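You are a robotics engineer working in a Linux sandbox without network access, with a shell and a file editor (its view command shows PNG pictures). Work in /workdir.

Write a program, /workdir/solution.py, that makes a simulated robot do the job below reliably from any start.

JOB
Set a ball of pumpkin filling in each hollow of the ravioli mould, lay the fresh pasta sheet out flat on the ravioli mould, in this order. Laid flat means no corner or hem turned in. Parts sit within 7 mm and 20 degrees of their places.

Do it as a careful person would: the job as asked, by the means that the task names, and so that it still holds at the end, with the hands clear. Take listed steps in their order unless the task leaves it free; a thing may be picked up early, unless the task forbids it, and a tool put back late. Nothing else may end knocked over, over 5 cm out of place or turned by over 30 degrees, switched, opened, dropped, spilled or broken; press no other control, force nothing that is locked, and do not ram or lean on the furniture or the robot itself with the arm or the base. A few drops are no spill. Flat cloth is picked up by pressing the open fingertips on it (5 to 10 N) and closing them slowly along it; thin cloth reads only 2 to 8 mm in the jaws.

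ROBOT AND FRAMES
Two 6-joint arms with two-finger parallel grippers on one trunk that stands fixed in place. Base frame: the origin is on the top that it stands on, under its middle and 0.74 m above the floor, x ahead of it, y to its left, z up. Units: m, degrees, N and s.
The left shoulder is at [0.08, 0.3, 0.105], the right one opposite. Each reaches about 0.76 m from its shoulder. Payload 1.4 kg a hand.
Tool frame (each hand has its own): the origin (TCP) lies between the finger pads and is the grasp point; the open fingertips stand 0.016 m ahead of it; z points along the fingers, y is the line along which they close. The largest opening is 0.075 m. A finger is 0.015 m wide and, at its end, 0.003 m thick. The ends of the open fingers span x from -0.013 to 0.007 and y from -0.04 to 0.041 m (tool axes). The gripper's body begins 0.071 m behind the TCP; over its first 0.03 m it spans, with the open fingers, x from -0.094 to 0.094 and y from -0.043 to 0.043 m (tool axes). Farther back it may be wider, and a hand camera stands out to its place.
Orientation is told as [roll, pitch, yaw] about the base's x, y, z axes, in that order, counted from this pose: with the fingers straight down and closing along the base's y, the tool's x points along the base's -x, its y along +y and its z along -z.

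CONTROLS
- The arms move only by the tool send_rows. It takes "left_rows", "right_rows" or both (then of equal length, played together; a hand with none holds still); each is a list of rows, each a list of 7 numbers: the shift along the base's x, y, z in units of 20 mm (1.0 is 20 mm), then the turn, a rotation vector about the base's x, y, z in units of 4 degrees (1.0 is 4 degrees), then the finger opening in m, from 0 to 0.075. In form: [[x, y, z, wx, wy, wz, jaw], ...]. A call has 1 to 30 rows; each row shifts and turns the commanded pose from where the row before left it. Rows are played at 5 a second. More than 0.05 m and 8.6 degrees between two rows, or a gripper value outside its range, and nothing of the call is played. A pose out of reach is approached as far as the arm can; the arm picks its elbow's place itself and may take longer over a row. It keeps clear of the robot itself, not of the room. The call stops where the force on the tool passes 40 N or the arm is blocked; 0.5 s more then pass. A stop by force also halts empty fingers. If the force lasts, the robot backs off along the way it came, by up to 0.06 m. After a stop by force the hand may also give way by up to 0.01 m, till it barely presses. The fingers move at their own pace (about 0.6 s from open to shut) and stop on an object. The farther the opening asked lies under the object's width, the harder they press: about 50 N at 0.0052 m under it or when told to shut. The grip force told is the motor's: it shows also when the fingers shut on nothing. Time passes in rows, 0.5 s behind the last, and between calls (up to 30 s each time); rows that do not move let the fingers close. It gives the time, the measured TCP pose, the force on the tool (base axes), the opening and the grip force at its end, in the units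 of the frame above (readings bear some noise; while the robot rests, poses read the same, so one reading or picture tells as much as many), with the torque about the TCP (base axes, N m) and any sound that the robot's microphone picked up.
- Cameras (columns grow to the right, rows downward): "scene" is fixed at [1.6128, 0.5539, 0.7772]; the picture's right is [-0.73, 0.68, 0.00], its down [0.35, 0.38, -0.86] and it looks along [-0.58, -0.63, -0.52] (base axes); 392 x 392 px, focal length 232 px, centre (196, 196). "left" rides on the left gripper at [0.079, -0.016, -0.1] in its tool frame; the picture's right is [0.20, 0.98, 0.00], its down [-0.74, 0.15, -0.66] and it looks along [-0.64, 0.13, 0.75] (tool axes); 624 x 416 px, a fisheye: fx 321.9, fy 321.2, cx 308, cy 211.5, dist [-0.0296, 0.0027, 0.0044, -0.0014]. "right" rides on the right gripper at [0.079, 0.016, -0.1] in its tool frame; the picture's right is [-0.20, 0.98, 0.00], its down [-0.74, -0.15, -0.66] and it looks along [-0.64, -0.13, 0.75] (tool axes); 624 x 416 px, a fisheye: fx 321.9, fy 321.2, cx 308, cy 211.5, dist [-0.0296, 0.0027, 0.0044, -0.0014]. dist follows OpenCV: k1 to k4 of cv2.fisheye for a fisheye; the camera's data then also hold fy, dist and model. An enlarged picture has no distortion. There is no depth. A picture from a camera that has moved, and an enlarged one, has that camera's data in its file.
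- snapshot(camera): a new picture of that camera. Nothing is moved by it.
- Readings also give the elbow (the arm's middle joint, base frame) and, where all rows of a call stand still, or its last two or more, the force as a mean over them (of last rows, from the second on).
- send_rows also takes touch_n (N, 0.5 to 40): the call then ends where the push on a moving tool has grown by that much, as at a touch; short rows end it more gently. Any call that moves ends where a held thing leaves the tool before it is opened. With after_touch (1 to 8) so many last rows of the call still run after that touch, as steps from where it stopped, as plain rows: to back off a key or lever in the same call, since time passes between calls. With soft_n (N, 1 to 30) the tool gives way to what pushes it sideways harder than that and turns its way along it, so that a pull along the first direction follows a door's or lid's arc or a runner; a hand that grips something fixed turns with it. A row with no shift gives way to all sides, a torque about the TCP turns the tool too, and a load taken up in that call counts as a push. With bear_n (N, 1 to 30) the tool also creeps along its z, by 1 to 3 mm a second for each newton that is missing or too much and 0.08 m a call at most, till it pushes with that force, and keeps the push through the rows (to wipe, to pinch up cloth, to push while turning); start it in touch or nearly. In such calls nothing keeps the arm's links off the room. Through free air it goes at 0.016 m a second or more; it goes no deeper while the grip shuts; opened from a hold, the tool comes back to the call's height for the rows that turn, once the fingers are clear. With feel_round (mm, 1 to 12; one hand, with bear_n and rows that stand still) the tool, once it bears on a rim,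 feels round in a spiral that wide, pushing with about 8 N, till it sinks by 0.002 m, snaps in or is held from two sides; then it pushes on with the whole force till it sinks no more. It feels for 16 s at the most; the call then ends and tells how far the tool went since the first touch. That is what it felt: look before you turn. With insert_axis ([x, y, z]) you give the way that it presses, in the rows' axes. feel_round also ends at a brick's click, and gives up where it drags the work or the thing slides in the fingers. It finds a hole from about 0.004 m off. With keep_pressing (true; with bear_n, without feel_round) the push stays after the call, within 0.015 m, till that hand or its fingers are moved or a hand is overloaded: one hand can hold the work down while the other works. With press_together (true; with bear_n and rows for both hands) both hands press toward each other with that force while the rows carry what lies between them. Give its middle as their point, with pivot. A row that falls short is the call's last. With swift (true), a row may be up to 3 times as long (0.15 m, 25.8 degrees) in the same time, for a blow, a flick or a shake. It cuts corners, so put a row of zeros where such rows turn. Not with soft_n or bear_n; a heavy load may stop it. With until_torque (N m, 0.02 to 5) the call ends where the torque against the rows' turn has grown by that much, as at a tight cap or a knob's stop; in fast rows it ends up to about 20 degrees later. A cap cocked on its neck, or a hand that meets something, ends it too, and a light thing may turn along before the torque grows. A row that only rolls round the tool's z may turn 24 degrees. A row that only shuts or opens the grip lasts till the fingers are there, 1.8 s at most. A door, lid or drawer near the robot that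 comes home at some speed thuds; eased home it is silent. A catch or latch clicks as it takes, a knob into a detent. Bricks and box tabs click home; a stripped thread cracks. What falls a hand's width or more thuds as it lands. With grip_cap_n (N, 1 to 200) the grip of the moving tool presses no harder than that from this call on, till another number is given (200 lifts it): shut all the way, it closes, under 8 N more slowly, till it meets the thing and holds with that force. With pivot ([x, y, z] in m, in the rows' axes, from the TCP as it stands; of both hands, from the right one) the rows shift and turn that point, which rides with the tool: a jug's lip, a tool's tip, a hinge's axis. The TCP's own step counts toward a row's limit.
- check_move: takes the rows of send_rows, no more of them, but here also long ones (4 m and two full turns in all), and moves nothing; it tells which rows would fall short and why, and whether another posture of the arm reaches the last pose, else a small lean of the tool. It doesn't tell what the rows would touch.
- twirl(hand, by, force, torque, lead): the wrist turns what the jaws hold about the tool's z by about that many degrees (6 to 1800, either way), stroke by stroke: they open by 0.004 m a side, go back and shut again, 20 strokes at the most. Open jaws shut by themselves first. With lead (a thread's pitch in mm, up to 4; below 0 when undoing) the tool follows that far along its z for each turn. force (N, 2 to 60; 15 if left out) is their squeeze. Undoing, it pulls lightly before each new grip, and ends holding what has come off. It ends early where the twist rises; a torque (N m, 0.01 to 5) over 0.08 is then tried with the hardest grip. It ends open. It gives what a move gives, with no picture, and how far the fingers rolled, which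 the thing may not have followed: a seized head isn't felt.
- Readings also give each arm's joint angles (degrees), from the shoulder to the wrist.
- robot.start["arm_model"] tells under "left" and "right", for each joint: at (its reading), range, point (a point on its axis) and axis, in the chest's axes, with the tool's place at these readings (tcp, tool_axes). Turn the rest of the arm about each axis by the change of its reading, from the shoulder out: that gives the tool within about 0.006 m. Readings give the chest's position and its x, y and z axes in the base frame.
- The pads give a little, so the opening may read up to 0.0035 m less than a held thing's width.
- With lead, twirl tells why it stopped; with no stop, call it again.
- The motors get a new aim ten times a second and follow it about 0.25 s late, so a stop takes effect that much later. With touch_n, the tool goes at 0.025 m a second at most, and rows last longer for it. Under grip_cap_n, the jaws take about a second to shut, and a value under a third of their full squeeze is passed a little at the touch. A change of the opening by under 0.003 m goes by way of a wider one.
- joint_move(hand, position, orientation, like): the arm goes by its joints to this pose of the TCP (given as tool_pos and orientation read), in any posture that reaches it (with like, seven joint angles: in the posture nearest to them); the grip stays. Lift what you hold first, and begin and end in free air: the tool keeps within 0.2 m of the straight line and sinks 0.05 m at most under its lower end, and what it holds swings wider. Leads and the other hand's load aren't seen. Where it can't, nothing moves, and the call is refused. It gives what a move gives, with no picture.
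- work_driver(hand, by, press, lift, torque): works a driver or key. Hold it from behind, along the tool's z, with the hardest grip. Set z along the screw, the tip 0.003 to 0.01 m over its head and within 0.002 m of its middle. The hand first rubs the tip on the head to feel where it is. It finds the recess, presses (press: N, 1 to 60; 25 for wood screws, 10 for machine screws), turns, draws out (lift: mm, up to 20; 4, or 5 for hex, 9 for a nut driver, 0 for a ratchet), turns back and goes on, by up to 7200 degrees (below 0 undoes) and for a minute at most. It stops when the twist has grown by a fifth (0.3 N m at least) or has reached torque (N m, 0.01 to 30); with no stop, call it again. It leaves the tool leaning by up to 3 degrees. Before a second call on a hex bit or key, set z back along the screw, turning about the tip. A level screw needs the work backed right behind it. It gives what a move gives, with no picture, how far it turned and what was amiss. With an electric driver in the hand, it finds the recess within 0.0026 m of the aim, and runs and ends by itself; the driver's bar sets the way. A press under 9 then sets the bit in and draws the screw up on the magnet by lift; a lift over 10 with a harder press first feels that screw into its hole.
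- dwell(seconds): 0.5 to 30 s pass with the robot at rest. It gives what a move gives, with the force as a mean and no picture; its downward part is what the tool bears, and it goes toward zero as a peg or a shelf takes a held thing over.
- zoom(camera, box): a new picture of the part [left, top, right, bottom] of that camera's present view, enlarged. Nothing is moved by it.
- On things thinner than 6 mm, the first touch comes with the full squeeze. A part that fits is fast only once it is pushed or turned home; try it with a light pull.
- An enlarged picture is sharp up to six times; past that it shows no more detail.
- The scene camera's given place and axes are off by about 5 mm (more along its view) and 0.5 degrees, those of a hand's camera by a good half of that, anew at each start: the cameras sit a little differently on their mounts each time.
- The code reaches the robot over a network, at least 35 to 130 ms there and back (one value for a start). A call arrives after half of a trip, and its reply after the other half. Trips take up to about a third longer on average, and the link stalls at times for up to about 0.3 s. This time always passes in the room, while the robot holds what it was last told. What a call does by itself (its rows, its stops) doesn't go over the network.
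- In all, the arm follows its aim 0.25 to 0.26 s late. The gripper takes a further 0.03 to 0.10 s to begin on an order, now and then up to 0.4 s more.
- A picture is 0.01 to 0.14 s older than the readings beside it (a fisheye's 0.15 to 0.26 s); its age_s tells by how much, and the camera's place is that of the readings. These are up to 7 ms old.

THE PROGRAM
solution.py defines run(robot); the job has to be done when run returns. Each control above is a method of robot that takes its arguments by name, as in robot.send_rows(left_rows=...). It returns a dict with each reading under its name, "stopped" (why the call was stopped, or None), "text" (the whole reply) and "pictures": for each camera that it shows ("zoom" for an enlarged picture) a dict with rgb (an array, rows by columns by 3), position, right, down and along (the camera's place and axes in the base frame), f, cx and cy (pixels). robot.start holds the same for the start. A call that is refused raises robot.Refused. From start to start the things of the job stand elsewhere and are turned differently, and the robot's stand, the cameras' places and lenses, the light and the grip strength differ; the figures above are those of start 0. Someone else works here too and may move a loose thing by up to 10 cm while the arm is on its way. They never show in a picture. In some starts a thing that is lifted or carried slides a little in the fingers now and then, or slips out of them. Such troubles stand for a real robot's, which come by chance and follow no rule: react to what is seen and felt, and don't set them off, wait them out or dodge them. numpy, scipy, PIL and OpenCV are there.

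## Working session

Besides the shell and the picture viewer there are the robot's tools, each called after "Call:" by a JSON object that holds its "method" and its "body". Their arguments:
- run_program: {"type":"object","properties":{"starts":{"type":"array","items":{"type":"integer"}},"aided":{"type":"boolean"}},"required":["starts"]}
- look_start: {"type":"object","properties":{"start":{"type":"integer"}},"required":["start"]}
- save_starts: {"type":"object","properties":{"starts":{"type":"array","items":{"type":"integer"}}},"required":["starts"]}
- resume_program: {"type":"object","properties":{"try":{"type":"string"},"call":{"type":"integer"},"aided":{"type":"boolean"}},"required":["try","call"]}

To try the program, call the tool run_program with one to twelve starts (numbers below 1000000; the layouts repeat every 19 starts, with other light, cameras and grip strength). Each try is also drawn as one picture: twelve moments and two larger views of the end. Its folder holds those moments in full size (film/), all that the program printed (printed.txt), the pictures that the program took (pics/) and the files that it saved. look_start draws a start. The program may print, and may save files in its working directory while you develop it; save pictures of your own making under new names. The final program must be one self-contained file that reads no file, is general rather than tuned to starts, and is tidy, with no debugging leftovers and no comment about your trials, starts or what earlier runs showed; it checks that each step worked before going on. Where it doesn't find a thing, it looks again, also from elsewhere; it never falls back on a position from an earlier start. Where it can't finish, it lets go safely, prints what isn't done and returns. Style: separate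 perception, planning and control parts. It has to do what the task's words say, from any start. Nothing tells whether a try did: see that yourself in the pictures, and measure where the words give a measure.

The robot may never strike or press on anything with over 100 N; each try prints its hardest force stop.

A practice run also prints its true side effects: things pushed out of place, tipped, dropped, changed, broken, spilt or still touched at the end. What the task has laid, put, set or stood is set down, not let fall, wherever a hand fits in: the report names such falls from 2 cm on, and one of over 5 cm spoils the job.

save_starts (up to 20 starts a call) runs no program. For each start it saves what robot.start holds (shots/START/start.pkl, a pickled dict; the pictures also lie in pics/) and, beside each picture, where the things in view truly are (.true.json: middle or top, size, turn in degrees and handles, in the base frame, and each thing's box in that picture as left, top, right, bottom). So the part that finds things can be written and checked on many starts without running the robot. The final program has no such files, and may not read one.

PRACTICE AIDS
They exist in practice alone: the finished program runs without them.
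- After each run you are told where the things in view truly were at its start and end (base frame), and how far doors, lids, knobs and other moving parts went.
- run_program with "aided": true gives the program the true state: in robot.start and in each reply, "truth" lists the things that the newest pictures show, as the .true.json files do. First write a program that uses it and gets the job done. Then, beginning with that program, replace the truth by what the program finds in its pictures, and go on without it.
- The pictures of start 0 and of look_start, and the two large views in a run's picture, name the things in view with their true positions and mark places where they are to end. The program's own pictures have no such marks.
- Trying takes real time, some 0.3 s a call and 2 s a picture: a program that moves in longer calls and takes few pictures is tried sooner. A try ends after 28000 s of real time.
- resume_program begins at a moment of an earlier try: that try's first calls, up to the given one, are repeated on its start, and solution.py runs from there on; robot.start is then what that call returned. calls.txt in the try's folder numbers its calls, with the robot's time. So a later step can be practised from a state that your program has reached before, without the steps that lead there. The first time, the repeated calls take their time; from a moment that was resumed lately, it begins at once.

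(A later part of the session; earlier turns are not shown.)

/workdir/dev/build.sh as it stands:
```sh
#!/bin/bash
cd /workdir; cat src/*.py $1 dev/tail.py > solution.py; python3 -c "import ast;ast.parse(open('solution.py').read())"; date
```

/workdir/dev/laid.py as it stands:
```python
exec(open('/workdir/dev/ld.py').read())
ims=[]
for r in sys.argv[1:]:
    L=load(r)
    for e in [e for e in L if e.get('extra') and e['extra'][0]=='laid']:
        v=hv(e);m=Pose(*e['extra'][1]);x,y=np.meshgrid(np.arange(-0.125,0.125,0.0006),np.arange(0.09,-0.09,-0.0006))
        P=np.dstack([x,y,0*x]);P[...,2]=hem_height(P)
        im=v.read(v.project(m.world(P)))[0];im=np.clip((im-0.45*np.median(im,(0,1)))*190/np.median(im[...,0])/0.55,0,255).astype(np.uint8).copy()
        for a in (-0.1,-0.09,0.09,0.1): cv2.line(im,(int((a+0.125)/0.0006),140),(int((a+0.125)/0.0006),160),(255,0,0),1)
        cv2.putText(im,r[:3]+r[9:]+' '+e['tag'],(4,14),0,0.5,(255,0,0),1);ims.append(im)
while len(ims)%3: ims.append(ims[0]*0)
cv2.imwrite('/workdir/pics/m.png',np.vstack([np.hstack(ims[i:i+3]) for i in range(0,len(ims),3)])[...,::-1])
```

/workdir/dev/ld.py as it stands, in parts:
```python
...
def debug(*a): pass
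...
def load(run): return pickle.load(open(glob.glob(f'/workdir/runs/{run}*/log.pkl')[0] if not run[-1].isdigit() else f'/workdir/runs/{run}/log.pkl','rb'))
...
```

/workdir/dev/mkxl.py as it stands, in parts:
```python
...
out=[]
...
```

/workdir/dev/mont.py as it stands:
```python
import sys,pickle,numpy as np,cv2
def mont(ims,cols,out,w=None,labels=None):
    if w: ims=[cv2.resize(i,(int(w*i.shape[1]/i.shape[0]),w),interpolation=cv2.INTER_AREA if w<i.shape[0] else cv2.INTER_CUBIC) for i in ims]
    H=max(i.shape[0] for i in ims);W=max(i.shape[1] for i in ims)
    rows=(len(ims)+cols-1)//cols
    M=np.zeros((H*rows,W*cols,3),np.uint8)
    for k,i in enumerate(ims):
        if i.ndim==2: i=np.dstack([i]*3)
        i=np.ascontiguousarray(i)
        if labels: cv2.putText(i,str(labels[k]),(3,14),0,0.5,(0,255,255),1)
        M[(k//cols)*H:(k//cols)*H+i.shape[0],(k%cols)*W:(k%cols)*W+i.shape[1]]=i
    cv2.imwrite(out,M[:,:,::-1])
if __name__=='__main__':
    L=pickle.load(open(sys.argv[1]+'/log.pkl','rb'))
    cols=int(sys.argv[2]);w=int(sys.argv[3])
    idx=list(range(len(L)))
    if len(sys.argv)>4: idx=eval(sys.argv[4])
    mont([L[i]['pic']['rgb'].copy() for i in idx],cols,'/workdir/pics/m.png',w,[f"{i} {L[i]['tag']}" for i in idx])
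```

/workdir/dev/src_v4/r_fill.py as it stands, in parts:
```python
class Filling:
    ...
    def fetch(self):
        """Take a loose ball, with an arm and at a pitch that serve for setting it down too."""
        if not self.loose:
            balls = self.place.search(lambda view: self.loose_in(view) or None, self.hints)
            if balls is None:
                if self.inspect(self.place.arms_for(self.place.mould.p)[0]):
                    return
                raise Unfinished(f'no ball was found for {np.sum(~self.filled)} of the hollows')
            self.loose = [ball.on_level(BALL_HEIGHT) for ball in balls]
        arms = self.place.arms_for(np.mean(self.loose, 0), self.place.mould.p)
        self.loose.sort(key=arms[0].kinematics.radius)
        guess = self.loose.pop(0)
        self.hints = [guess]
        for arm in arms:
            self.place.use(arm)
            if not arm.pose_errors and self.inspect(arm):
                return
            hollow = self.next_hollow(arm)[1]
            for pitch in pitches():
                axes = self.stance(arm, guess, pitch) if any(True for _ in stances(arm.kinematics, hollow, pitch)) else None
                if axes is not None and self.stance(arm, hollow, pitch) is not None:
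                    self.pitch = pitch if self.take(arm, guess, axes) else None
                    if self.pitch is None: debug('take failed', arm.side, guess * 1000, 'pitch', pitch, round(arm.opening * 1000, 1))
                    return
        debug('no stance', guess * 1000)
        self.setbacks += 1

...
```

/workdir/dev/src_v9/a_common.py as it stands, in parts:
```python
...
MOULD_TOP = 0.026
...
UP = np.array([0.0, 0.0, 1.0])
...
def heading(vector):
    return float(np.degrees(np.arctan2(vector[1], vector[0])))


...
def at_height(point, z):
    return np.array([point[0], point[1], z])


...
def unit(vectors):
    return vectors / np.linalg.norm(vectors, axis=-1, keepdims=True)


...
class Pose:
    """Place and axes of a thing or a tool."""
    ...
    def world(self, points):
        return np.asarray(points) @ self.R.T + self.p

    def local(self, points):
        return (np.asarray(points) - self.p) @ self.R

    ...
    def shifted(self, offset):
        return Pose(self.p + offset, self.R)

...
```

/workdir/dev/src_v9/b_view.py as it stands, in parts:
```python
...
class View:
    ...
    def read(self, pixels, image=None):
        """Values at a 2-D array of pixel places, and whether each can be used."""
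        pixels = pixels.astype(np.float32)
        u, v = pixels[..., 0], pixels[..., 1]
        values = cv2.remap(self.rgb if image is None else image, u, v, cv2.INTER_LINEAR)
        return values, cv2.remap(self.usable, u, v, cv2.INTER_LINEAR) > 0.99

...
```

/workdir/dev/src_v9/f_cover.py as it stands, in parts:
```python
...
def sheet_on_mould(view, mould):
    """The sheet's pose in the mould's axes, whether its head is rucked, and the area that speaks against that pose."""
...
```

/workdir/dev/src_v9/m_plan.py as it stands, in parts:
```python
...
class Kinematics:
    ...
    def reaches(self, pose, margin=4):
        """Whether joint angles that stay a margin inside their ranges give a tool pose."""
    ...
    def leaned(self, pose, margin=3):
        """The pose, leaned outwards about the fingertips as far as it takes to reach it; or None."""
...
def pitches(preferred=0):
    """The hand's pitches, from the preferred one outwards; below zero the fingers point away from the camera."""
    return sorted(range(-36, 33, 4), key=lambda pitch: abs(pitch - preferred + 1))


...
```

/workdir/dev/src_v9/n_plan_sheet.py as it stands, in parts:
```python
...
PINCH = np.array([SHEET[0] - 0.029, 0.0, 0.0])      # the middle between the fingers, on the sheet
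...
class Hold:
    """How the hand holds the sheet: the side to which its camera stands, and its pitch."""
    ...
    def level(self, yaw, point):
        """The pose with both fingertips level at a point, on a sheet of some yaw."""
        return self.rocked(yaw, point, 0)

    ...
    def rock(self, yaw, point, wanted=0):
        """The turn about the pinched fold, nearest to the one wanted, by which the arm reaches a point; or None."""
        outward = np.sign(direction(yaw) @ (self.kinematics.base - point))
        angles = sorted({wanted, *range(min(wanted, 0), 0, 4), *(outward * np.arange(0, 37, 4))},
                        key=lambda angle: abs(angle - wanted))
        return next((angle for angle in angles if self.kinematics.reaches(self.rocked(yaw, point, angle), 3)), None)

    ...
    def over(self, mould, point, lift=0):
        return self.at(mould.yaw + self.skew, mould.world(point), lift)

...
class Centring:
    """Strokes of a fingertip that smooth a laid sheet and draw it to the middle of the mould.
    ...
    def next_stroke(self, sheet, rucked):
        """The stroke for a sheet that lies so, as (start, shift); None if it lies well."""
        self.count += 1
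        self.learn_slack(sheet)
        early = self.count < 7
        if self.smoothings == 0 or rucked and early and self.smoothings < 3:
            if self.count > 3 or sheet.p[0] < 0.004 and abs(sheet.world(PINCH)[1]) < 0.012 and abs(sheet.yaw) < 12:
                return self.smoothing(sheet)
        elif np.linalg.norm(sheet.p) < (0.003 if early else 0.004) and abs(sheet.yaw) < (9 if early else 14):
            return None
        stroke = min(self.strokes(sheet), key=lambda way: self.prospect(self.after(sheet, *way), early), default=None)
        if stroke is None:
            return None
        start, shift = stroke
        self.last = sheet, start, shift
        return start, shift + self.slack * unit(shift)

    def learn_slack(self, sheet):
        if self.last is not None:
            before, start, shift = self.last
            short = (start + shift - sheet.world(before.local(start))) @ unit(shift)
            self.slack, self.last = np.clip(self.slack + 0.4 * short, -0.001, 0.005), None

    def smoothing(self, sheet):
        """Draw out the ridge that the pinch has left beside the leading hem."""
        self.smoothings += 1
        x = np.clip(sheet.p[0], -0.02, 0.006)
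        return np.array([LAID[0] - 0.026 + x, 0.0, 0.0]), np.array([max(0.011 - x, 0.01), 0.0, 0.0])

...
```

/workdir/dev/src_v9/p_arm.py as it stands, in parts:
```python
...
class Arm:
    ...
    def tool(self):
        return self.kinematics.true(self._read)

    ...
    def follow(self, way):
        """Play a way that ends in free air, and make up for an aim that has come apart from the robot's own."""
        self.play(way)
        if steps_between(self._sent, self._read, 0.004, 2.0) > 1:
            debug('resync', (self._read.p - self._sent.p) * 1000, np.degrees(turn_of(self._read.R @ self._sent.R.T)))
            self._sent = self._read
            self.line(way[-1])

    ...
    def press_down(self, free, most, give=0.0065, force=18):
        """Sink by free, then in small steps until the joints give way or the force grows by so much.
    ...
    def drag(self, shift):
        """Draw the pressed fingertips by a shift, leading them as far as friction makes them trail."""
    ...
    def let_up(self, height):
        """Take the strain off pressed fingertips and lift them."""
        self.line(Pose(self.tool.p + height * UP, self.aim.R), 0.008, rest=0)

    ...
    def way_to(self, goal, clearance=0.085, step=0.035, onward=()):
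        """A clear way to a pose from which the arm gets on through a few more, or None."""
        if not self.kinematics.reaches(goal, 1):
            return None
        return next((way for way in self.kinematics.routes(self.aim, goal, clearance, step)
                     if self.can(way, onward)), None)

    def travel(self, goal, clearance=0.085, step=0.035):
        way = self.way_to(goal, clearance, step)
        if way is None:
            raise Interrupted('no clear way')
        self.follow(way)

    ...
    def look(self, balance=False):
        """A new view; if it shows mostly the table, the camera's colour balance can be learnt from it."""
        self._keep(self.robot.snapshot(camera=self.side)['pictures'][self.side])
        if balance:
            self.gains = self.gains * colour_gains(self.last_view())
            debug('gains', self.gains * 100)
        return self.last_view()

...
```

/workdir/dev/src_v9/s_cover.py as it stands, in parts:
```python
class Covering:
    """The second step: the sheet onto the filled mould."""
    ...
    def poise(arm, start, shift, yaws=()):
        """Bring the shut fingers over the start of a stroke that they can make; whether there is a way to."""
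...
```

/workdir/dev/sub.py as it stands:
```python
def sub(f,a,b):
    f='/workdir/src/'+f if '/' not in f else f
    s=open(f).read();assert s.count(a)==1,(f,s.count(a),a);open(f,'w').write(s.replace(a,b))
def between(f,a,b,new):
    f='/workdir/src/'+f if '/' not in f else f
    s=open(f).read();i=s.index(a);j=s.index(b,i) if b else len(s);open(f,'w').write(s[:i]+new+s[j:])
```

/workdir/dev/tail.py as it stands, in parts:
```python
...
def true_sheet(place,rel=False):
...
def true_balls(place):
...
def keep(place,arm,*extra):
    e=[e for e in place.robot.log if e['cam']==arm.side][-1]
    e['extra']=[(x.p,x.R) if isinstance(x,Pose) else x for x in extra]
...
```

```bash
cd /workdir && grep -n -i -E "spread\b|stretch|smooth|ridge" dev/src_v[1-8]/*.py dev/x*.py | grep -v -E "tilt_spread|height_spread" | cut -c1-190 | head -30; grep -h -E "laid.*TRUE" runs/05[3-7]*/dbg.txt | grep -o -E "\]\] [0-9.]+ top [0-9.]+" | sort | uniq -c | sort -k3,3n -k5,5n | awk '{printf "%s:%s/%s ", $1,$3,$5}'
```

```text
dev/src_v1/d_mould.py:21:    spread = np.sqrt(np.maximum(ring_mean(green ** 2, seen, 0.023, 0.029, cell)[0] - ring ** 2, 0))
dev/src_v1/d_mould.py:23:    hollow = np.clip((ring - disc - 0.7 * spread) / (ring + 1), -0.05, 0.2) * np.clip(yellow / 0.08 - 1.5, 0, 1)
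dev/src_v2/d_mould.py:17:    spread = np.sqrt(np.maximum(ring_mean(green ** 2, seen, 0.023, 0.029, cell)[0] - ring ** 2, 0))
dev/src_v2/d_mould.py:19:    hollow = np.clip((ring - disc - 0.7 * spread) / (ring + 1), -0.05, 0.2) * np.clip(yellow / 0.08 - 1.5, 0, 1)
dev/src_v2/s_cover.py:140:    def see_hem(self, view, spread):
dev/src_v2/s_cover.py:144:        sheet, support, _ = fit_sheet(view, dough_image(view), self.sheet, supports, self.sheet.world(PINCH), spread)
dev/src_v3/d_mould.py:17:    spread = np.sqrt(np.maximum(ring_mean(green ** 2, seen, 0.023, 0.029, cell)[0] - ring ** 2, 0))
dev/src_v3/d_mould.py:19:    hollow = np.clip((ring - disc - 0.7 * spread) / (ring + 1), -0.05, 0.2) * np.clip(yellow / 0.08 - 1.5, 0, 1)
dev/src_v3/s_cover.py:193:    def see_hem(self, view, spread):
dev/src_v3/s_cover.py:197:        sheet, support, _ = fit_sheet(view, dough_image(view), self.sheet, supports, self.sheet.world(PINCH), spread)
dev/src_v4/d_mould.py:17:    spread = np.sqrt(np.maximum(ring_mean(green ** 2, seen, 0.023, 0.029, cell)[0] - ring ** 2, 0))
dev/src_v4/d_mould.py:19:    hollow = np.clip((ring - disc - 0.7 * spread) / (ring + 1), -0.05, 0.2) * np.clip(yellow / 0.08 - 1.5, 0, 1)
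dev/src_v4/f_cover.py:55:    The sheet is smooth, so the hem is the first edge that is met from within.
dev/src_v4/s_cover.py:197:    def see_hem(self, view, spread):
dev/src_v4/s_cover.py:201:        sheet, support, _ = fit_sheet(view, dough_image(view), self.sheet, supports, self.sheet.world(PINCH), spread)
dev/src_v5/d_mould.py:17:    spread = np.sqrt(np.maximum(ring_mean(green ** 2, seen, 0.023, 0.029, cell)[0] - ring ** 2, 0))
dev/src_v5/d_mould.py:19:    hollow = np.clip((ring - disc - 0.7 * spread) / (ring + 1), -0.05, 0.2) * np.clip(yellow / 0.08 - 1.5, 0, 1)
dev/src_v5/f_cover.py:55:    The sheet is smooth, so the hem is the first edge that is met from within.
dev/src_v5/n_plan_sheet.py:126:    """Strokes of the fingertips that smooth a laid sheet and draw it to the middle of the mould.
dev/src_v5/n_plan_sheet.py:141:            return self.smoothing(sheet)
dev/src_v5/n_plan_sheet.py:156:    def smoothing(sheet):
dev/src_v5/n_plan_sheet.py:157:        """Draw out the ridge that the pinch has left beside the leading hem."""
dev/src_v5/s_cover.py:132:        """Smooth the laid sheet and stroke it to the middle, looking from an outlook whence the mould was seen so."""
dev/src_v5/s_cover.py:212:    def see_hem(self, view, spread):
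dev/src_v5/s_cover.py:216:        sheet, support, _ = fit_sheet(view, dough_image(view), self.sheet, supports, self.sheet.world(PINCH), spread)
dev/src_v6/d_mould.py:17:    spread = np.sqrt(np.maximum(ring_mean(green ** 2, seen, 0.023, 0.029, cell)[0] - ring ** 2, 0))
dev/src_v6/d_mould.py:19:    hollow = np.clip((ring - disc - 0.7 * spread) / (ring + 1), -0.05, 0.2) * np.clip(yellow / 0.08 - 1.5, 0, 1)
dev/src_v6/f_cover.py:55:    The sheet is smooth, so the hem is the first edge that is met from within.
dev/src_v6/n_plan_sheet.py:126:    """Strokes of the fingertips that smooth a laid sheet and draw it to the middle of the mould.
dev/src_v6/n_plan_sheet.py:141:            return self.smoothing(sheet)
1:0.93/0.051 1:0.94/0.051 1:0.94/0.052 1:0.95/0.046 1:0.95/0.047 1:0.95/0.048 1:0.96/0.043 3:0.96/0.044 1:0.96/0.045 5:0.97/0.042 7:0.97/0.044 3:0.97/0.045 2:0.97/0.046 2:0.98/0.04 4:0.98/0.041 5:0.98/0.042 10:0.98/0.043 4:0.98/0.044 5:0.98/0.045 1:0.98/0.047 1:0.99/0.038 2:0.99/0.039 4:0.99/0.04 3:0.99/0.041 6:0.99/0.042 1:0.99/0.043 1:0.99/0.045 1:1.0/0.035 8:1.0/0.036 15:1.0/0.037 24:1.0/0.038 16:1.0/0.039 7:1.0/0.04 4:1.0/0.041 1:1.0/0.042 
```

```bash
cd /workdir && cat dev/xp.py dev/xp2.py dev/xq.py dev/xf.py; head -c 3000 dev/xl.py; grep -n -B3 -A12 "def release\|set_jaws(\*np.linspace(0" dev/src_v2/s_cover.py dev/src_v3/s_cover.py | cut -c1-170 | head -70
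```

```text
def _pd(self, free, most, give=0.0065, force=18):
    debug('start', self.aim.p*1000, self.tool.p*1000, self.force)
    for k in range(13):
        self.shift(-0.003*UP)
        debug(round(self.aim.p[2]*1000-16-26,1), round(tips_of(self.tool)[2]*1000-26,1), self.force)
        if k in (4,12): self.look()
    raise Unfinished('enough')
Arm.press_down=_pd
def experiment(robot):
    place=Workplace(robot);arm=place.arms[0];arm.jaw=0.05
    p0=arm.tool
    def show(t): print(t,round(arm.opening*1000,1),(arm.tool.p-p0.p)*1000,np.degrees(turn_of(arm.tool.R@p0.R.T))@p0.R,arm.force)
    if DEEP: arm.shift(-DEEP*UP);show('deeper')
    arm.play([tips_at(tips_of(arm.aim),turn(np.radians(ROCK)*direction(-138+90))@arm.aim.R)],rest=2);show('rock')
    arm.look()
    for w in (0.04,0.03,0.02,0.01,0.0):
        arm.set_jaws(w+0.005,w,grip_cap_n=200);show(w);arm.look()
    arm.shift(0.018*UP,0.006);show('up');arm.look()
DEEP=0.002;ROCK=3
def centring_stroke(*a): raise Unfinished('enough')
def experiment(robot):
    def go(dz):
        r=robot.send_rows(left_rows=[[0,0,dz/20,0,0,0,0.0],[0,0,0,0,0,0,0.0]])
        debug(dz,np.array(r['left_tool_pos'])*1000,r['left_orientation'],r['left_contact_force'],r['left_ft_torque'],r['left_gripper_width'],r['left_joint angles'])
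    debug(robot.start.get('text'))
    for dz in (0,4,4,4,4,4,-4,-4,-4,-4,-4,-3,-3): go(dz)
    robot.zoom(camera='scene',box=[200,120,300,220])
_S=[{'gains': [1.0260130301556991, 1.0, 0.9821754270815769], 'err': [[0.0, 0.0, 0.0006368786951509997], [-0.02426502407704973, -0.04644988596879157, -1.8060231756593808e-17]], 'mount': [-0.0009776977326387867, -2.6950868734184752e-05, -0.0011310375799585453], 'seen': [[0.39966265310338844, 0.10395406770879272, 0.025907895527397237], [[-0.7668676824929803, 0.6417994016935975, -0.00273597031882492], [-0.6417887382252712, -0.7668715683304267, -0.003900406856537802], [-0.0046014166361903214, -0.001235181028112507, 0.9999886505819794]]], 'outlook': [[0.366, 0.1352, 0.139936878695151], [[-0.6541736946553638, 0.7506562056884432, 0.09258530165409858], [0.7491342355463423, 0.6599267792221122, -0.05739811144913042], [-0.10418576847798361, 0.03181048454455264, -0.9940490021722735]]], 'lane': [401.8, 101.9, 21.8, -138.4, -0.5, 3.7, -0.0, -0.8], 'hold': [1, -36], 'g': 0.06520000000000001, 'p': [0.5852, 0.2796, 0.0551], 'stage': 'pinched'}, {'gains': [1.0260130301556991, 1.0, 0.9821754270815769], 'err': [[0.0, 0.0, 0.0006368786951509997], [-0.02426502407704973, -0.04644988596879157, -1.8060231756593808e-17]], 'mount': [-0.0009776977326387867, -2.6950868734184752e-05, -0.0011310375799585453], 'seen': [[0.39966265310338844, 0.10395406770879272, 0.025907895527397237], [[-0.7668676824929803, 0.6417994016935975, -0.00273597031882492], [-0.6417887382252712, -0.7668715683304267, -0.003900406856537802], [-0.0046014166361903214, -0.001235181028112507, 0.9999886505819794]]], 'outlook': [[0.366, 0.1352, 0.139936878695151], [[-0.6541736946553638, 0.7506562056884432, 0.09258530165409858], [0.7491342355463423, 0.6599267792221122, -0.05739811144913042], [-0.10418576847798361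, 0.03181048454455264, -0.9940490021722735]]], 'lane': [401.8, 101.9, 21.8, -138.4, -0.5, 3.7, -0.0, -0.8], 'hold': [1, -36], 'g': 0.06520000000000001, 'p': [0.367, 0.1359, 0.1391], 'stage': 'laid'}, {'gains': [0.9639736833442168, 1.0, 1.0231745705427706], 'err': [[0.0, 0.0, 0.0013925709772079353], [0.015049049695553826, 0.06910348434019786, 2.040000259490676e-17]], 'mount': [-0.0013156250268363651, -0.0005224126915331882, 0.004272162393893605], 'seen': [[0.4101653179276709, 0.07042672617519996, 0.0270805436610507], [[-0.9138767357329328, 0.40598751255275806, -0.0018578313546912233], [-0.4059898624993113, -0.9138768915337288, 0.001121903935213131], [-0.0012423501554387753, 0.0017795426023565666, 0.9999976448943354]]], 'outlook': [[0.3901, 0.1009, 0.13789257097720795], [[-0.39551113469803634, 0.9176456458884837, 0.038696394041034386], [0.9175221366471679, 0.3966606291794407, -0.028521465975404486], [-0.041521935073978736, 0.02422424076988695, -0.9988438892373697]]], 'lane': [409.2, 70.0, 34.2, -152.7, -3.7, -4.2, 0.3, -0.7], 'hold': [1, -24], 'g': 0.0658, 'p': [0.5892, 0.2554, 0.0705], 'stage': 'pinched'}, {'gains': [0.9639736833442168, 1.0, 1.0231745705427706], 'err': [[0.0, 0.0, 0.0013925709772079353], [0.015049049695553826, 0.06910348434019786, 2.040000259490676e-17]], 'mount': [-0.0013156250268363651, dev/src_v3/s_cover.py-161-            raise Unfinished('the sheet could not be drawn over the mould')
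dev/src_v3/s_cover.py-162-        debug('end', (mould.local(tips_of(arm.tool)) - offset) * 1000, round(arm.opening * 1000, 1))
dev/src_v3/s_cover.py-163-        arm.look()
dev/src_v3/s_cover.py:164:        arm.set_jaws(*np.linspace(0, PINCH_OPENING + 0.006, 6)[1:])
dev/src_v3/s_cover.py-165-        arm.look()
dev/src_v3/s_cover.py-166-        arm.rise(0.09, 0.01)
dev/src_v3/s_cover.py-167-        return mould
dev/src_v3/s_cover.py-168-
dev/src_v3/s_cover.py-169-    @staticmethod
dev/src_v3/s_cover.py-170-    def moved_mould(arm, hold, mould):
dev/src_v3/s_cover.py-171-        """The mould's new pose for the draw, if it is seen to have been moved."""
dev/src_v3/s_cover.py-172-        seen = find_mould(arm.look(), mould.p, 0.15, least=0.4)
dev/src_v3/s_cover.py-173-        if seen is None:
dev/src_v3/s_cover.py-174-            debug('   mould not seen at entry')
dev/src_v3/s_cover.py-175-            return None
dev/src_v3/s_cover.py-176-        tips = tips_of(arm.tool)
```

```bash
cd /workdir && grep -E "lane|survey left|hold" runs/058_start134/dbg.txt | cut -c1-150; awk 'NR>=262 && NR<=296' runs/058_start134/calls.txt | tr '\n' ';'; python3 - <<'E'
exec(open('/workdir/dev/ld.py').read())
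L=load('058_start134')
for e in L:
    if e.get('extra') and e['extra'][0]=='laid':
        print(e['tag'],e['extra'][1][0]*1000,heading(e['extra'][1][1][:,0]),e['true'][0]*1000,e['p']*1000,e['mount']*1000,e['gains']*100)
E
```

```text
[26 24s] survey left [206.5 217.8  26. ] 85.4
[191 180s] survey left [206.  217.   26.4] 85.4
[231 236s] hold left -1 0 0
[237 251s] lane [205.2 220.9  25.4] 84.0 skew 1.5 [-6.8 -0.3  1.5]
[240 254s] survey left [205.8 217.3  26. ] 85.2
262 278.3 s send_rows;263 284.6 s send_rows;264 284.7 s snapshot;265 291.5 s send_rows;266 293.9 s send_rows;267 294.9 s send_rows;268 295.8 s send_rows;269 296.8 s send_rows;270 300.0 s send_rows;271 301.4 s send_rows;272 301.5 s check_move;273 303.9 s send_rows;274 304.0 s snapshot;275 305.5 s check_move;276 307.5 s send_rows;277 308.5 s send_rows;278 310.1 s send_rows;279 311.0 s send_rows;280 312.0 s send_rows;281 313.0 s send_rows;282 314.0 s send_rows;283 315.6 s send_rows;284 317.0 s send_rows;285 318.2 s send_rows;286 319.2 s send_rows;287 320.8 s send_rows;288 320.9 s check_move;289 322.9 s send_rows;290 322.9 s snapshot;291 323.8 s check_move;292 323.9 s check_move;293 324.1 s check_move;294 324.2 s check_move;295 324.3 s check_move;296 324.4 s check_move;c274 304s [205.8 217.3  26. ] 85.23688793768041 [173.7 221.7 140.7] [173.7 221.7 140.5] [-2.1 -0.3 -0.8] [104.2 100.   94.9]
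c290 323s [205.8 217.3  26. ] 85.23688793768041 [178.8 220.2 138.7] [178.8 220.2 138.5] [-2.1 -0.3 -0.8] [104.2 100.   94.9]
c311 341s [205.8 217.3  26. ] 85.23688793768041 [176.4 220.6 137.7] [176.4 220.6 137.5] [-2.1 -0.3 -0.8] [104.2 100.   94.9]
c328 361s [205.8 217.3  26. ] 85.23688793768041 [176.2 220.2 141.1] [176.2 220.2 140.9] [-2.1 -0.3 -0.8] [104.2 100.   94.9]
```

```bash
cd /workdir && cat dev/mkxl.py; tail -c 1500 dev/xl.py | cut -c1-400 | tail -22
```

```text
# experiment that starts after the pinch (resume at the 'pinched' call) or at the first 'laid' look of any of the runs: mkxl.py RUNS
exec(open('/workdir/dev/ld.py').read())
import re
k=Kinematics(pickle.load(open('shots/0/start.pkl','rb'))['arm_model']['left'],np.array([0,0,0.105]))
nums=lambda s:[float(x) for x in re.findall(r'-?\d+\.?\d*',s)]
out=[]
for run in sys.argv[1:]:
    L=load(run);d=open(f'runs/{run}/dbg.txt').read()
    e=[e for e in L if e.get('extra') and e['extra'][0]=='reference'][-1]
    err=np.array([e['true'][0]-e['p'],turn_of(e['true'][1]@e['R'].T)])@k.swing(e['p'])
    ln=nums(re.findall(r'lane (.*)',d)[-1]);h=re.findall(r'hold left (-?\d) (-?\d+)',d)[-1];g=nums(re.findall(r'touch (.*)',d)[-1])
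    c=int(re.findall(r'\[(\d+) \d+s\] pinched',d)[-1]);p=[x for x in L if x['tag'].startswith(f'c{c} ')][0]['p']
    l=[x for x in L if x.get('extra') and x['extra'][0]=='laid']
    base=dict(gains=(e['gains'] if 'gains' in e else colour_gains(hv(e))).tolist(),err=err.tolist(),mount=e['mount'].tolist(),seen=[a.tolist() for a in e['extra'][1]],outlook=[a.tolist() for a in e['true']],lane=ln,hold=[int(x) for x in h],g=g[1]/1000)
    out.append(dict(base,p=p.tolist(),stage='pinched'))
    if l: out.append(dict(base,p=l[0]['p'].tolist(),stage='laid'))
    print(run,'pinched at call',c,'laid at',l and l[0]['tag'])
open('dev/xl.py','w').write(f'''_S={out}
def experiment(robot):
    s=min(_S,key=lambda s:np.linalg.norm(np.array(s['p'])-robot.start['left_tool_pos']))
    place=Workplace(robot);place.arms[0].gains=np.array(s['gains']);arm=place.active=place.arms[0];arm.kinematics.error=np.array(s['err']);arm.mount_errors=[np.array(s['mount'])]*15;arm.pose_errors=[arm.kinematics.error]*2
    seen=place.mould=Pose(*map(np.array,s['seen']));outlook=Pose(*map(np.array,s['outlook']));ln=s['lane'];arm.jaw=0.0
    c=Covering(place);hold=Hold(arm.kinematics,*s['hold'],ln[4]);now=mould=Pose(np.array(ln[:3])/1000,about_z(ln[3]))
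    try:
        if s['stage']=='pinched':
            arm._sent=arm._read.shifted(0.005*UP)
            now=c.lay(arm,hold,mould,np.array([s['g']-PINCH[0],0,0]))
        else: arm._sent=arm._read
        c.tidy(arm, hold, now, *(now.carrying(mould, pose) for pose in (outlook, seen)))
    except (Unfinished, Interrupted) as reason: print('Not done:', reason)
''')
236, 0.000925561182070242], [-0.8243572612326775, -0.5660679951552962, 0.0014596964835207945], [0.001727243841002682, 6.32932814498881e-05, 0.9999985063102221]]], 'outlook': [[0.3554, 0.1127, 0.1387745075794792], [[-0.8241212976320706, 0.5638462616562424, 0.05386538782476809], [0.5629575110863937, 0.8258699214623283, -0.031901622767831636], [-0.0624734143507886, 0.0040331179115405515, -0.998038479
def experiment(robot):
    s=min(_S,key=lambda s:np.linalg.norm(np.array(s['p'])-robot.start['left_tool_pos']))
    place=Workplace(robot);place.arms[0].gains=np.array(s['gains']);arm=place.active=place.arms[0];arm.kinematics.error=np.array(s['err']);arm.mount_errors=[np.array(s['mount'])]*15;arm.pose_errors=[arm.kinematics.error]*2
    seen=place.mould=Pose(*map(np.array,s['seen']));outlook=Pose(*map(np.array,s['outlook']));ln=s['lane'];arm.jaw=0.0
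    c=Covering(place);hold=Hold(arm.kinematics,*s['hold'],ln[4]);now=mould=Pose(np.array(ln[:3])/1000,about_z(ln[3]))
    try:
        if s['stage']=='pinched':
            arm._sent=arm._read.shifted(0.005*UP)
            now=c.lay(arm,hold,mould,np.array([s['g']-PINCH[0],0,0]))
        else: arm._sent=arm._read
        c.centre(arm, hold, now, *(now.carrying(mould, pose) for pose in (outlook, seen)))
    except (Unfinished, Interrupted) as reason: print('Not done:', reason)
```

```bash
cd /workdir && python3 dev/mkxl.py 058_start134 058_start137 058_start129 058_start135 058_start132 && python3 - <<'E'
exec(open('dev/sub.py').read())
sub('src/n_plan_sheet.py','''        if self.smoothings == 0 or rucked and early and self.smoothings < 3:
            if self.count > 3 or sheet.p[0] < 0.004 and abs(sheet.world(PINCH)[1]) < 0.012 and abs(sheet.yaw) < 12:
                return self.smoothing(sheet)
''','''        if self.smoothings == 0 or rucked and early and self.smoothings < 3:
            if self.count > 3 or sheet.p[0] < 0.006 and abs(sheet.world(PINCH)[1]) < 0.012 and abs(sheet.yaw) < 12:
                return self.smoothing(sheet)
''')
E
cat > dev/xs2.py <<'E'
def _stretch(self, arm, hold, mould, sheet):
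    spot = np.array([sheet.p[0] + 0.057, 0.0, 0.0])
    arm.jaw = 0.034
    above = hold.over(mould, spot + 0.026 * UP)
    pose = hold.over(mould, spot)
    debug('stretch rock', hold.rock(mould.yaw, mould.world(spot)), hold.rock(mould.yaw, mould.world(spot+0.026*UP)))
    arm.travel(above)
    arm.press_down(0.017, 0.042, 0.0055, 12)
    debug('stretch', mould.local(arm.tool.world(hold.toe)) * 1000, arm.force)
    arm.look()
    for k in range(1, 5):
        arm.jaw = 0.034 + 0.004 * k
        arm.shift(mould.R @ [0.0025, 0, 0], rest=0 if k < 4 else 2)
    debug('stretched', mould.local(arm.tool.world(hold.toe)) * 1000, arm.force, arm.opening * 1000)
    arm.look()
    arm.let_up(0.025)
    arm.jaw = 0.0
def _tidy(self, arm, hold, mould, outlook, seen):
    mould = Pose(at_height(mould.p, MOULD_TOP), mould.R)
    centring, yaw, arm.jaw = Centring(), mould.yaw + hold.skew + 90 * hold.side, 0.0
    for strokes_left in range(5, -1, -1):
        arm.travel(arm.kinematics.leaned(outlook) or outlook)
        sheet, rucked, amiss = sheet_on_mould(arm.look(), seen)
        keep(self.place, arm, 'laid', seen)
        debug('laid', sheet.p[:2] * 1000, round(sheet.yaw), round(amiss * 1e6), 'RUCK' * int(rucked), true_sheet(self.place, True), true_balls(self.place))
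        n = centring.smoothings
        stroke = centring.next_stroke(sheet, rucked) if strokes_left else None
        if stroke is None:
            break
        if centring.smoothings > n:
            _stretch(self, arm, hold, mould, sheet)
            continue
        start, shift = stroke
        self.poise(arm, mould.world(start), mould.R @ (shift + 0.015 * unit(shift)), [yaw])
        arm.press_down(0.017, 0.042, 0.005, 9)
        debug('nudge', start * 1000, shift * 1000)
        arm.drag(mould.R @ shift)
        arm.let_up(0.025)
Covering.tidy = _tidy
E
dev/build.sh "dev/xl.py dev/xs2.py"
```

```text
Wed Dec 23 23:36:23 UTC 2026Traceback (most recent call last):
  File "/workdir/dev/mkxl.py", line 12, in <module>
    c=int(re.findall(r'\[(\d+) \d+s\] pinched',d)[-1]);p=[x for x in L if x['tag'].startswith(f'c{c} ')][0]['p']
                                                         ~~~~~~~~~~~~~~~~~~~~~~~~~~~~~~~~~~~~~~~~~~~~~~~^^^
IndexError: list index out of range
```

Call:
{"method": "resume_program", "body": {"try": "058_start134", "call": 274, "aided": true}}

```text
start 134: the program crashed; ended at 304 s after 3 calls; force stops 0; side effects: none; picture: runs/059_start134/film.png
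truly, at the start (base frame, m): ravioli mould middle [0.206, 0.22, 0.013], turned -95.0 degrees; pumpkin filling ball middle [0.104, 0.591, 0.018], turned -90.0 degrees; pumpkin filling ball middle [0.102, 0.52, 0.018], turned -137.0 degrees; pumpkin filling ball middle [0.092, 0.455, 0.018], turned 102.0 degrees; pumpkin filling ball middle [0.178, 0.579, 0.018], turned 169.0 degrees; pumpkin filling ball middle [0.175, 0.516, 0.018], turned 48.0 degrees; pumpkin filling ball middle [0.165, 0.45, 0.018], turned -98.0 degrees; fresh pasta sheet middle [0.131, -0.076, 0.016], its own corners [[0.069, 0.018, 0.001], [0.07, -0.172, 0.001], [0.191, -0.166, 0.029], [0.191, 0.018, 0.032]], 95% lying open; pasta board middle [0.187, -0.112, 0.014], turned -109.0 degrees; white platter middle [0.136, 0.518, 0.006], turned -95.0 degrees
truly, at the end (base frame, m): ravioli mould middle [0.206, 0.22, 0.013], turned -95.0 degrees; pumpkin filling ball middle [0.17, 0.162, 0.021], turned 90.0 degrees; fresh pasta sheet middle [0.219, 0.229, 0.033], its own corners [[0.155, 0.318, 0.027], [0.159, 0.134, 0.031], [0.285, 0.145, 0.018], [0.272, 0.315, 0.027]], 94% lying open; ravioli mould top [0.206, 0.22, 0.026], turned -95.0 degrees; white platter middle [0.136, 0.518, 0.006], turned -95.0 degrees; pasta board middle [0.187, -0.112, 0.014], turned -109.0 degrees
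CRASH AttributeError("'Covering' object has no attribute 'centre'") [('run', 2113), ('experiment', 2040)]
```

```bash
cd /workdir && python3 - <<'E'
exec(open('dev/sub.py').read())
sub('dev/mkxl.py',"""    c=int(re.findall(r'\\[(\\d+) \\d+s\\] pinched',d)[-1]);p=[x for x in L if x['tag'].startswith(f'c{c} ')][0]['p']\n""","    c=0\n")
sub('dev/mkxl.py',"""    out.append(dict(base,p=p.tolist(),stage='pinched'))\n""","")
E
python3 dev/mkxl.py 058_start134 058_start137 058_start129 058_start135 058_start132; grep -n "sheet.p\[0\] < 0.00" src/n_plan_sheet.py; ls dev/xs2.py
```

```text
058_start134 pinched at call 0 laid at c274 304s
058_start137 pinched at call 0 laid at c205 221s
058_start129 pinched at call 0 laid at c238 275s
058_start135 pinched at call 0 laid at c232 257s
058_start132 pinched at call 0 laid at c759 519s
160:            if self.count > 3 or sheet.p[0] < 0.004 and abs(sheet.world(PINCH)[1]) < 0.012 and abs(sheet.yaw) < 12:
dev/xs2.py
```

```bash
cd /workdir && grep -c "c.tidy" dev/xl.py && dev/build.sh "dev/xl.py dev/xs2.py"
```

```text
1
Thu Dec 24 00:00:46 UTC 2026
```

Call:
{"method": "resume_program", "body": {"try": "058_start134", "call": 274, "aided": true}}

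```text
start 134: the program ran to its end; ended at 353 s after 50 calls; force stops 0; side effects: rv sheet is still touched; picture: runs/060_start134/film.png
truly, at the start (base frame, m): ravioli mould middle [0.206, 0.22, 0.013], turned -95.0 degrees; pumpkin filling ball middle [0.104, 0.591, 0.018], turned -90.0 degrees; pumpkin filling ball middle [0.102, 0.52, 0.018], turned -137.0 degrees; pumpkin filling ball middle [0.092, 0.455, 0.018], turned 102.0 degrees; pumpkin filling ball middle [0.178, 0.579, 0.018], turned 169.0 degrees; pumpkin filling ball middle [0.175, 0.516, 0.018], turned 48.0 degrees; pumpkin filling ball middle [0.165, 0.45, 0.018], turned -98.0 degrees; fresh pasta sheet middle [0.131, -0.076, 0.016], its own corners [[0.069, 0.018, 0.001], [0.07, -0.172, 0.001], [0.191, -0.166, 0.029], [0.191, 0.018, 0.032]], 95% lying open; pasta board middle [0.187, -0.112, 0.014], turned -109.0 degrees; white platter middle [0.136, 0.518, 0.006], turned -95.0 degrees
truly, at the end (base frame, m): ravioli mould middle [0.206, 0.22, 0.013], turned -95.0 degrees; fresh pasta sheet middle [0.203, 0.22, 0.032], its own corners [[0.145, 0.31, 0.027], [0.136, 0.131, 0.027], [0.262, 0.129, 0.027], [0.266, 0.305, 0.027]], 95% lying open; ravioli mould top [0.206, 0.22, 0.026], turned -95.0 degrees; white platter middle [0.136, 0.518, 0.006], turned -95.0 degrees; pasta board middle [0.187, -0.112, 0.014], turned -109.0 degrees
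Not done: out of reach
```

```bash
cd /workdir && d=$(ls -d runs/06*_start134 | tail -1); cut -c1-230 $d/dbg.txt; python3 dev/laid.py $(basename $d)
```

```text
[4 305s] laid [  9.3 -13.2] 8 313 RUCK TRUE [10,-12,7] [[93,59,1],[-90,39,5],[-68,-85,-8],[100,-57,1]] 0.94 top 0.048 -1,0,z21,t0
[12 315s] bears 3.4 17.0
[12 315s] nudge [-31.  30.   0.] [ 0. 18.  0.]
[21 324s] laid [4.2 0.8] 4 4  TRUE [4,2,7] [[90,68,1],[-92,61,1],[-82,-65,1],[90,-53,1]] 0.96 top 0.047 
[29 334s] bears 3.3 14.1
[29 334s] nudge [-72.   0.   0.] [-6.1  0.   0. ]
[38 342s] laid [-1.6  0.5] 3 39 RUCK TRUE [0,3,7] [[87,68,1],[-96,62,1],[-87,-63,1],[88,-54,1]] 0.95 top 0.046 
[38 342s] stretch rock 0 0
[47 353s] ! ["left hand out of reach, approached as far as the arm can: row 1 (row 1: the arm would meet the robot's body; short by 0.003 m and 0.0 degrees)"] [0.2107, 0.2752, 0.0438] [8.2, -16.4, 0.0, 136.8, 57.3, 90.0, 4.0]
```

View /workdir/pics/m.png

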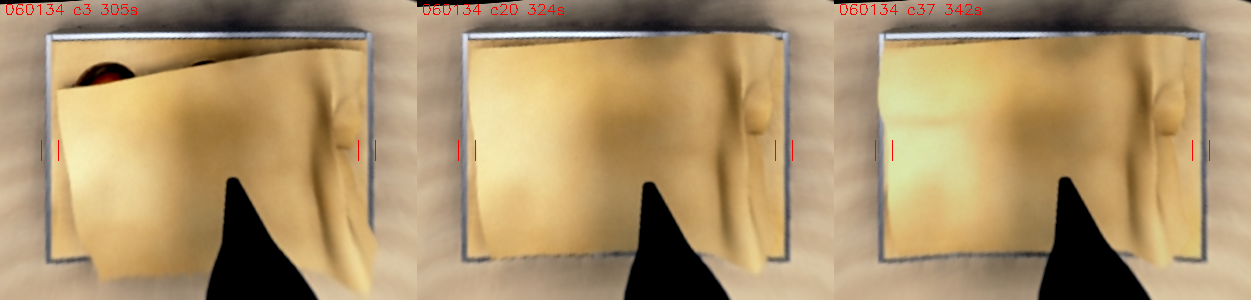

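```bash
cd /workdir && python3 - <<'E'
exec(open('dev/sub.py').read())
between('dev/xs2.py',"    above = hold.over(mould, spot + 0.026 * UP)","    arm.press_down(0.017, 0.042, 0.0055, 12)","""    for pitch in pitches():
        hold = Hold(hold.kinematics, hold.side, pitch, hold.skew)
        pose = hold.level(mould.yaw + hold.skew, mould.world(spot))
        way = arm.kinematics.reaches(pose, 3) and arm.way_to(pose.shifted(0.026 * UP), onward=[pose.shifted(-0.012 * UP), pose.shifted(mould.R @ [0.014, 0, -0.012])])
        if way: break
    debug('stretch pitch', pitch)
    arm.follow(way)
""")
sub('dev/xs2.py',"""        n = centring.smoothings
""","""        n = centring.smoothings
        if n == 0 and abs(sheet.world(PINCH)[1]) < 0.012 and abs(sheet.yaw) < 12 and sheet.p[0] < 0.008:
            centring.smoothings = 1; centring.learn_slack(sheet)
            _stretch(self, arm, hold, mould, sheet)
            continue
""")
E
sed -n 1,22p dev/xs2.py; dev/build.sh "dev/xl.py dev/xs2.py"
```

```text
def _stretch(self, arm, hold, mould, sheet):
    spot = np.array([sheet.p[0] + 0.057, 0.0, 0.0])
    arm.jaw = 0.034
    for pitch in pitches():
        hold = Hold(hold.kinematics, hold.side, pitch, hold.skew)
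        pose = hold.level(mould.yaw + hold.skew, mould.world(spot))
        way = arm.kinematics.reaches(pose, 3) and arm.way_to(pose.shifted(0.026 * UP), onward=[pose.shifted(-0.012 * UP), pose.shifted(mould.R @ [0.014, 0, -0.012])])
        if way: break
    debug('stretch pitch', pitch)
    arm.follow(way)
    arm.press_down(0.017, 0.042, 0.0055, 12)
    debug('stretch', mould.local(arm.tool.world(hold.toe)) * 1000, arm.force)
    arm.look()
    for k in range(1, 5):
        arm.jaw = 0.034 + 0.004 * k
        arm.shift(mould.R @ [0.0025, 0, 0], rest=0 if k < 4 else 2)
    debug('stretched', mould.local(arm.tool.world(hold.toe)) * 1000, arm.force, arm.opening * 1000)
    arm.look()
    arm.let_up(0.025)
    arm.jaw = 0.0
def _tidy(self, arm, hold, mould, outlook, seen):
    mould = Pose(at_height(mould.p, MOULD_TOP), mould.R)
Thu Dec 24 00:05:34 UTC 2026
```

Call:
{"method": "resume_program", "body": {"try": "058_start134", "call": 274, "aided": true}}

```text
start 134: the program ran to its end; ended at 403 s after 129 calls; force stops 0; side effects: none; picture: runs/061_start134/film.png
truly, at the start (base frame, m): ravioli mould middle [0.206, 0.22, 0.013], turned -95.0 degrees; pumpkin filling ball middle [0.104, 0.591, 0.018], turned -90.0 degrees; pumpkin filling ball middle [0.102, 0.52, 0.018], turned -137.0 degrees; pumpkin filling ball middle [0.092, 0.455, 0.018], turned 102.0 degrees; pumpkin filling ball middle [0.178, 0.579, 0.018], turned 169.0 degrees; pumpkin filling ball middle [0.175, 0.516, 0.018], turned 48.0 degrees; pumpkin filling ball middle [0.165, 0.45, 0.018], turned -98.0 degrees; fresh pasta sheet middle [0.131, -0.076, 0.016], its own corners [[0.069, 0.018, 0.001], [0.07, -0.172, 0.001], [0.191, -0.166, 0.029], [0.191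, 0.018, 0.032]], 95% lying open; pasta board middle [0.187, -0.112, 0.014], turned -109.0 degrees; white platter middle [0.136, 0.518, 0.006], turned -95.0 degrees
truly, at the end (base frame, m): ravioli mould middle [0.206, 0.22, 0.013], turned -95.0 degrees; fresh pasta sheet middle [0.208, 0.225, 0.032], its own corners [[0.134, 0.307, 0.024], [0.154, 0.125, 0.026], [0.28, 0.142, 0.021], [0.259, 0.321, 0.023]], 100% lying open; ravioli mould top [0.206, 0.22, 0.026], turned -95.0 degrees; white platter middle [0.136, 0.518, 0.006], turned -95.0 degrees; pasta board middle [0.187, -0.112, 0.014], turned -109.0 degrees
```

```bash
cd /workdir && d=$(ls -d runs/06*_start134 | tail -1); cut -c1-200 $d/dbg.txt; python3 dev/laid.py $(basename $d)
```

```text
[4 305s] laid [  9.3 -13.2] 8 313 RUCK TRUE [10,-12,7] [[93,59,1],[-90,39,5],[-68,-85,-8],[100,-57,1]] 0.94 top 0.048 -1,0,z21,t0
[12 316s] bears 3.4 16.3
[12 316s] nudge [-31.  30.   0.] [ 0. 18.  0.]
[21 324s] laid [3.7 2. ] 0 0  TRUE [4,3,7] [[90,69,1],[-92,63,1],[-82,-64,1],[90,-51,1]] 0.96 top 0.047 
[38 324s] stretch pitch 8
[46 337s] bears 3.9 16.4
[46 337s] stretch [59.7  1.1  0.1] [ 2.7 -0.3 17.6]
[51 341s] stretched [63.7  6.8  0.7] [ 0.3 -3.8 13.7] 49.9
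[57 345s] laid [4.5 3.9] 6 8  TRUE [5,5,7] [[88,78,0],[-94,61,1],[-79,-65,1],[99,-45,0]] 0.96 top 0.044 
[59 349s] resync [-0.9 -0.7  4.3] [-0.7  0.5  0.2]
[64 354s] bears 3.1 13.0
[64 354s] nudge [-72.   0.   0.] [-4.7  0.   0. ]
[70 361s] resync [ 1.4  1.9 -4.2] [ 0.5 -0.7  0.2]
[73 362s] laid [2.9 5.1] 2 22  TRUE [3,6,7] [[87,78,0],[-95,62,1],[-80,-64,1],[99,-45,0]] 0.97 top 0.044 
[75 365s] resync [ 0.5 -0.7  4.3] [-0.4  0.3 -0. ]
[81 372s] bears 3.8 18.3
[81 372s] nudge [-31. -44.   0.] [  0. -10.   0.]
[90 380s] laid [-0.  -5.2] 9 51 RUCK TRUE [0,-3,6] [[79,72,0],[-101,47,-1],[-80,-77,-4],[98,-48,1]] 0.97 top 0.044 
[107 380s] stretch pitch 8
[108 386s] resync [-2.1 -1.5 -3.5] [0.  0.1 0.1]
[115 394s] bears 2.7 14.4
[115 394s] stretch [57.  -0.2  0.5] [ 3.6 -1.5 12.8]
[120 399s] stretched [63.1  4.4  0.7] [ 1.3 -2.7 11.7] 49.3
[126 402s] laid [4.1 0.5] 7 178  TRUE [5,-2,6] [[80,79,-2],[-99,44,0],[-71,-81,-5],[105,-44,-3]] 1.0 top 0.041 
```

View /workdir/pics/m.png

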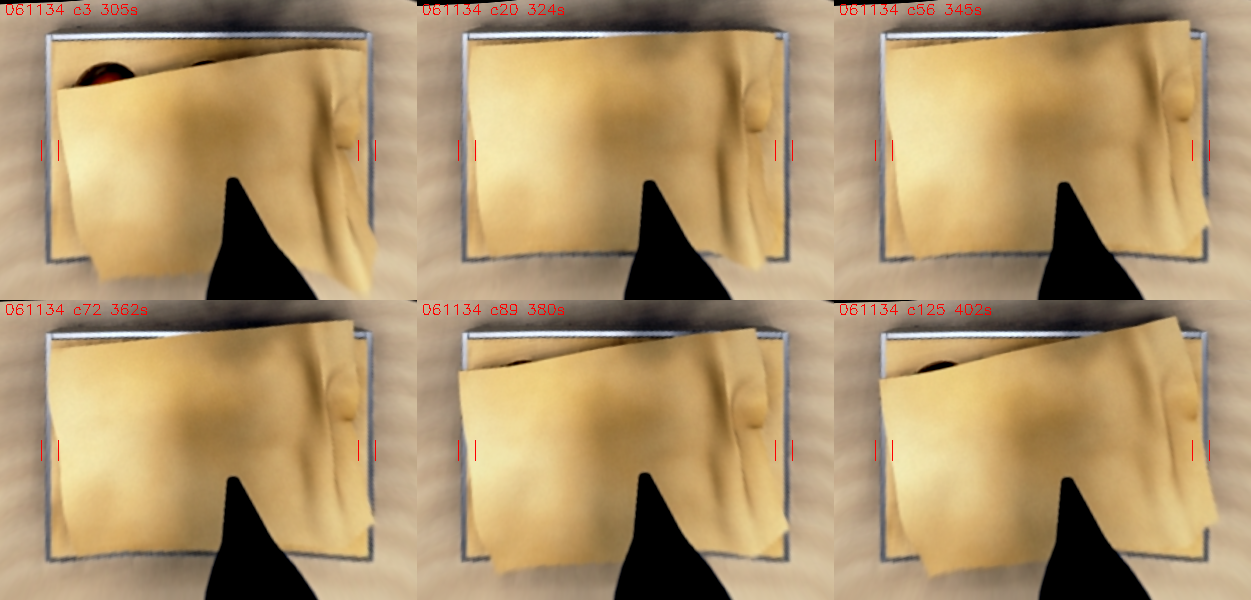

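```bash
cd /workdir && grep -n -E "debug\(|keep\(|true_" src/*.py | cut -c1-140
```

```text
src/p_arm.py:23:        self._keep(robot.start['pictures'][side])
src/p_arm.py:69:            debug('resync', (self._read.p - self._sent.p) * 1000, np.degrees(turn_of(self._read.R @ self._sent.R.T)))
src/p_arm.py:100:                debug('bears', round((lag - trailing) * 1000, 1), round(self.force[2] - unloaded, 1))
src/p_arm.py:148:    def _keep(self, picture):
src/p_arm.py:161:        self._keep(self.robot.snapshot(camera=self.side)['pictures'][self.side])
src/p_arm.py:164:            debug('gains', self.gains * 100)
src/q_search.py:58:            debug('view interrupted', reason)
src/q_search.py:104:                debug('survey', arm.side, self.mould.p * 1000, round(self.mould.yaw, 1))
src/r_fill.py:31:                debug('interrupted', reason)
src/r_fill.py:44:        if 0 < covered.sum() < 6 or not seen.all(): debug('inspect', covered.astype(int), seen.astype(int), true_balls(self
src/r_fill.py:110:                    if self.pitch is None: debug('take failed', arm.side, guess * 1000, 'pitch', pitch, round(arm.opening 
src/r_fill.py:111:                    if not choosy: debug('crowded')
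src/r_fill.py:113:        debug('no stance', guess * 1000)
src/r_fill.py:166:                debug('lost ball')
src/r_fill.py:174:                debug('mould lost')
src/r_fill.py:182:            if attempt > 2: debug('put', index, 'err', error * 1000)
src/r_fill.py:204:            debug('jammed', arm.opening)
src/s_cover.py:28:                debug('interrupted', reason)
src/s_cover.py:55:                debug('sheet not seen')
src/s_cover.py:60:            debug('sheet', self.sheet.p[:2] * 1000, round(self.sheet.yaw, 1), 'footing', self.board and round(footing(self
src/s_cover.py:70:            debug('rock', self.rock)
src/s_cover.py:77:                debug('slide', shift[:2] * 1000, touched, (tips_of(arm.tool) - start) * 1000)
src/s_cover.py:104:                    debug('hold', arm.side, hold.side, hold.pitch, int(hold.rock(mould.yaw, mould.world(STATIONS[2])) or 
src/s_cover.py:117:                debug('rehearsal: mould not seen', point)
src/s_cover.py:121:        debug('lane', mould.p * 1000, round(mould.yaw, 1), 'skew', round(hold.skew, 1), mould.local(tips[0]) * 1000 - mou
src/s_cover.py:132:        keep(place, arm, 'reference', seen)
src/s_cover.py:150:                keep(self.place, arm, 'laid', seen)
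src/s_cover.py:151:                debug('laid', sheet.p[:2] * 1000, round(sheet.yaw), round(amiss * 1e6), 'RUCK' * int(rucked), true_sheet(
src/s_cover.py:160:                debug('nudge', start * 1000, shift * 1000, round(wrap(heading(arm.aim.R[:, 1]) - 90 - yaw)), round(np.deg
src/s_cover.py:162:                debug('nudged', mould.local(tips_of(arm.tool)) * 1000, arm.force)
src/s_cover.py:165:                debug('nudge interrupted', reason)
src/s_cover.py:184:                debug('draw interrupted', reason, arm.opening)
src/s_cover.py:189:        debug('end', (mould.local(arm.tool.world(hold.toe)) - offset) * 1000, round(arm.opening * 1000, 1))
src/s_cover.py:201:        debug('   apparent', mould.local(hold.apparent.p) * 1000, round(wrap(hold.apparent.yaw - mould.yaw), 1), len(hold
src/s_cover.py:207:        debug('   balls at entry', shifts * 1000, round(arm.opening * 1000, 1))
src/s_cover.py:221:            debug('   mould followed', before.local(mould.p) * 1000, round(wrap(mould.yaw - before.yaw), 1))
src/s_cover.py:252:        debug('   hem', self.sheet.local(sheet.p) * 1000, round(sheet.yaw - self.sheet.yaw, 1), round(support, 2))
src/s_cover.py:278:            keep(self.place, arm, 'touch', self.sheet, self.board, sunk)
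src/s_cover.py:282:            debug('touch', round(sunk * 1000, 1), gripped * 1000, round(wrap(heading(arm.tool.R[:, 1]) - self.sheet.yaw, 
src/s_cover.py:290:        debug('pinched', round(arm.opening * 1000, 1))
```

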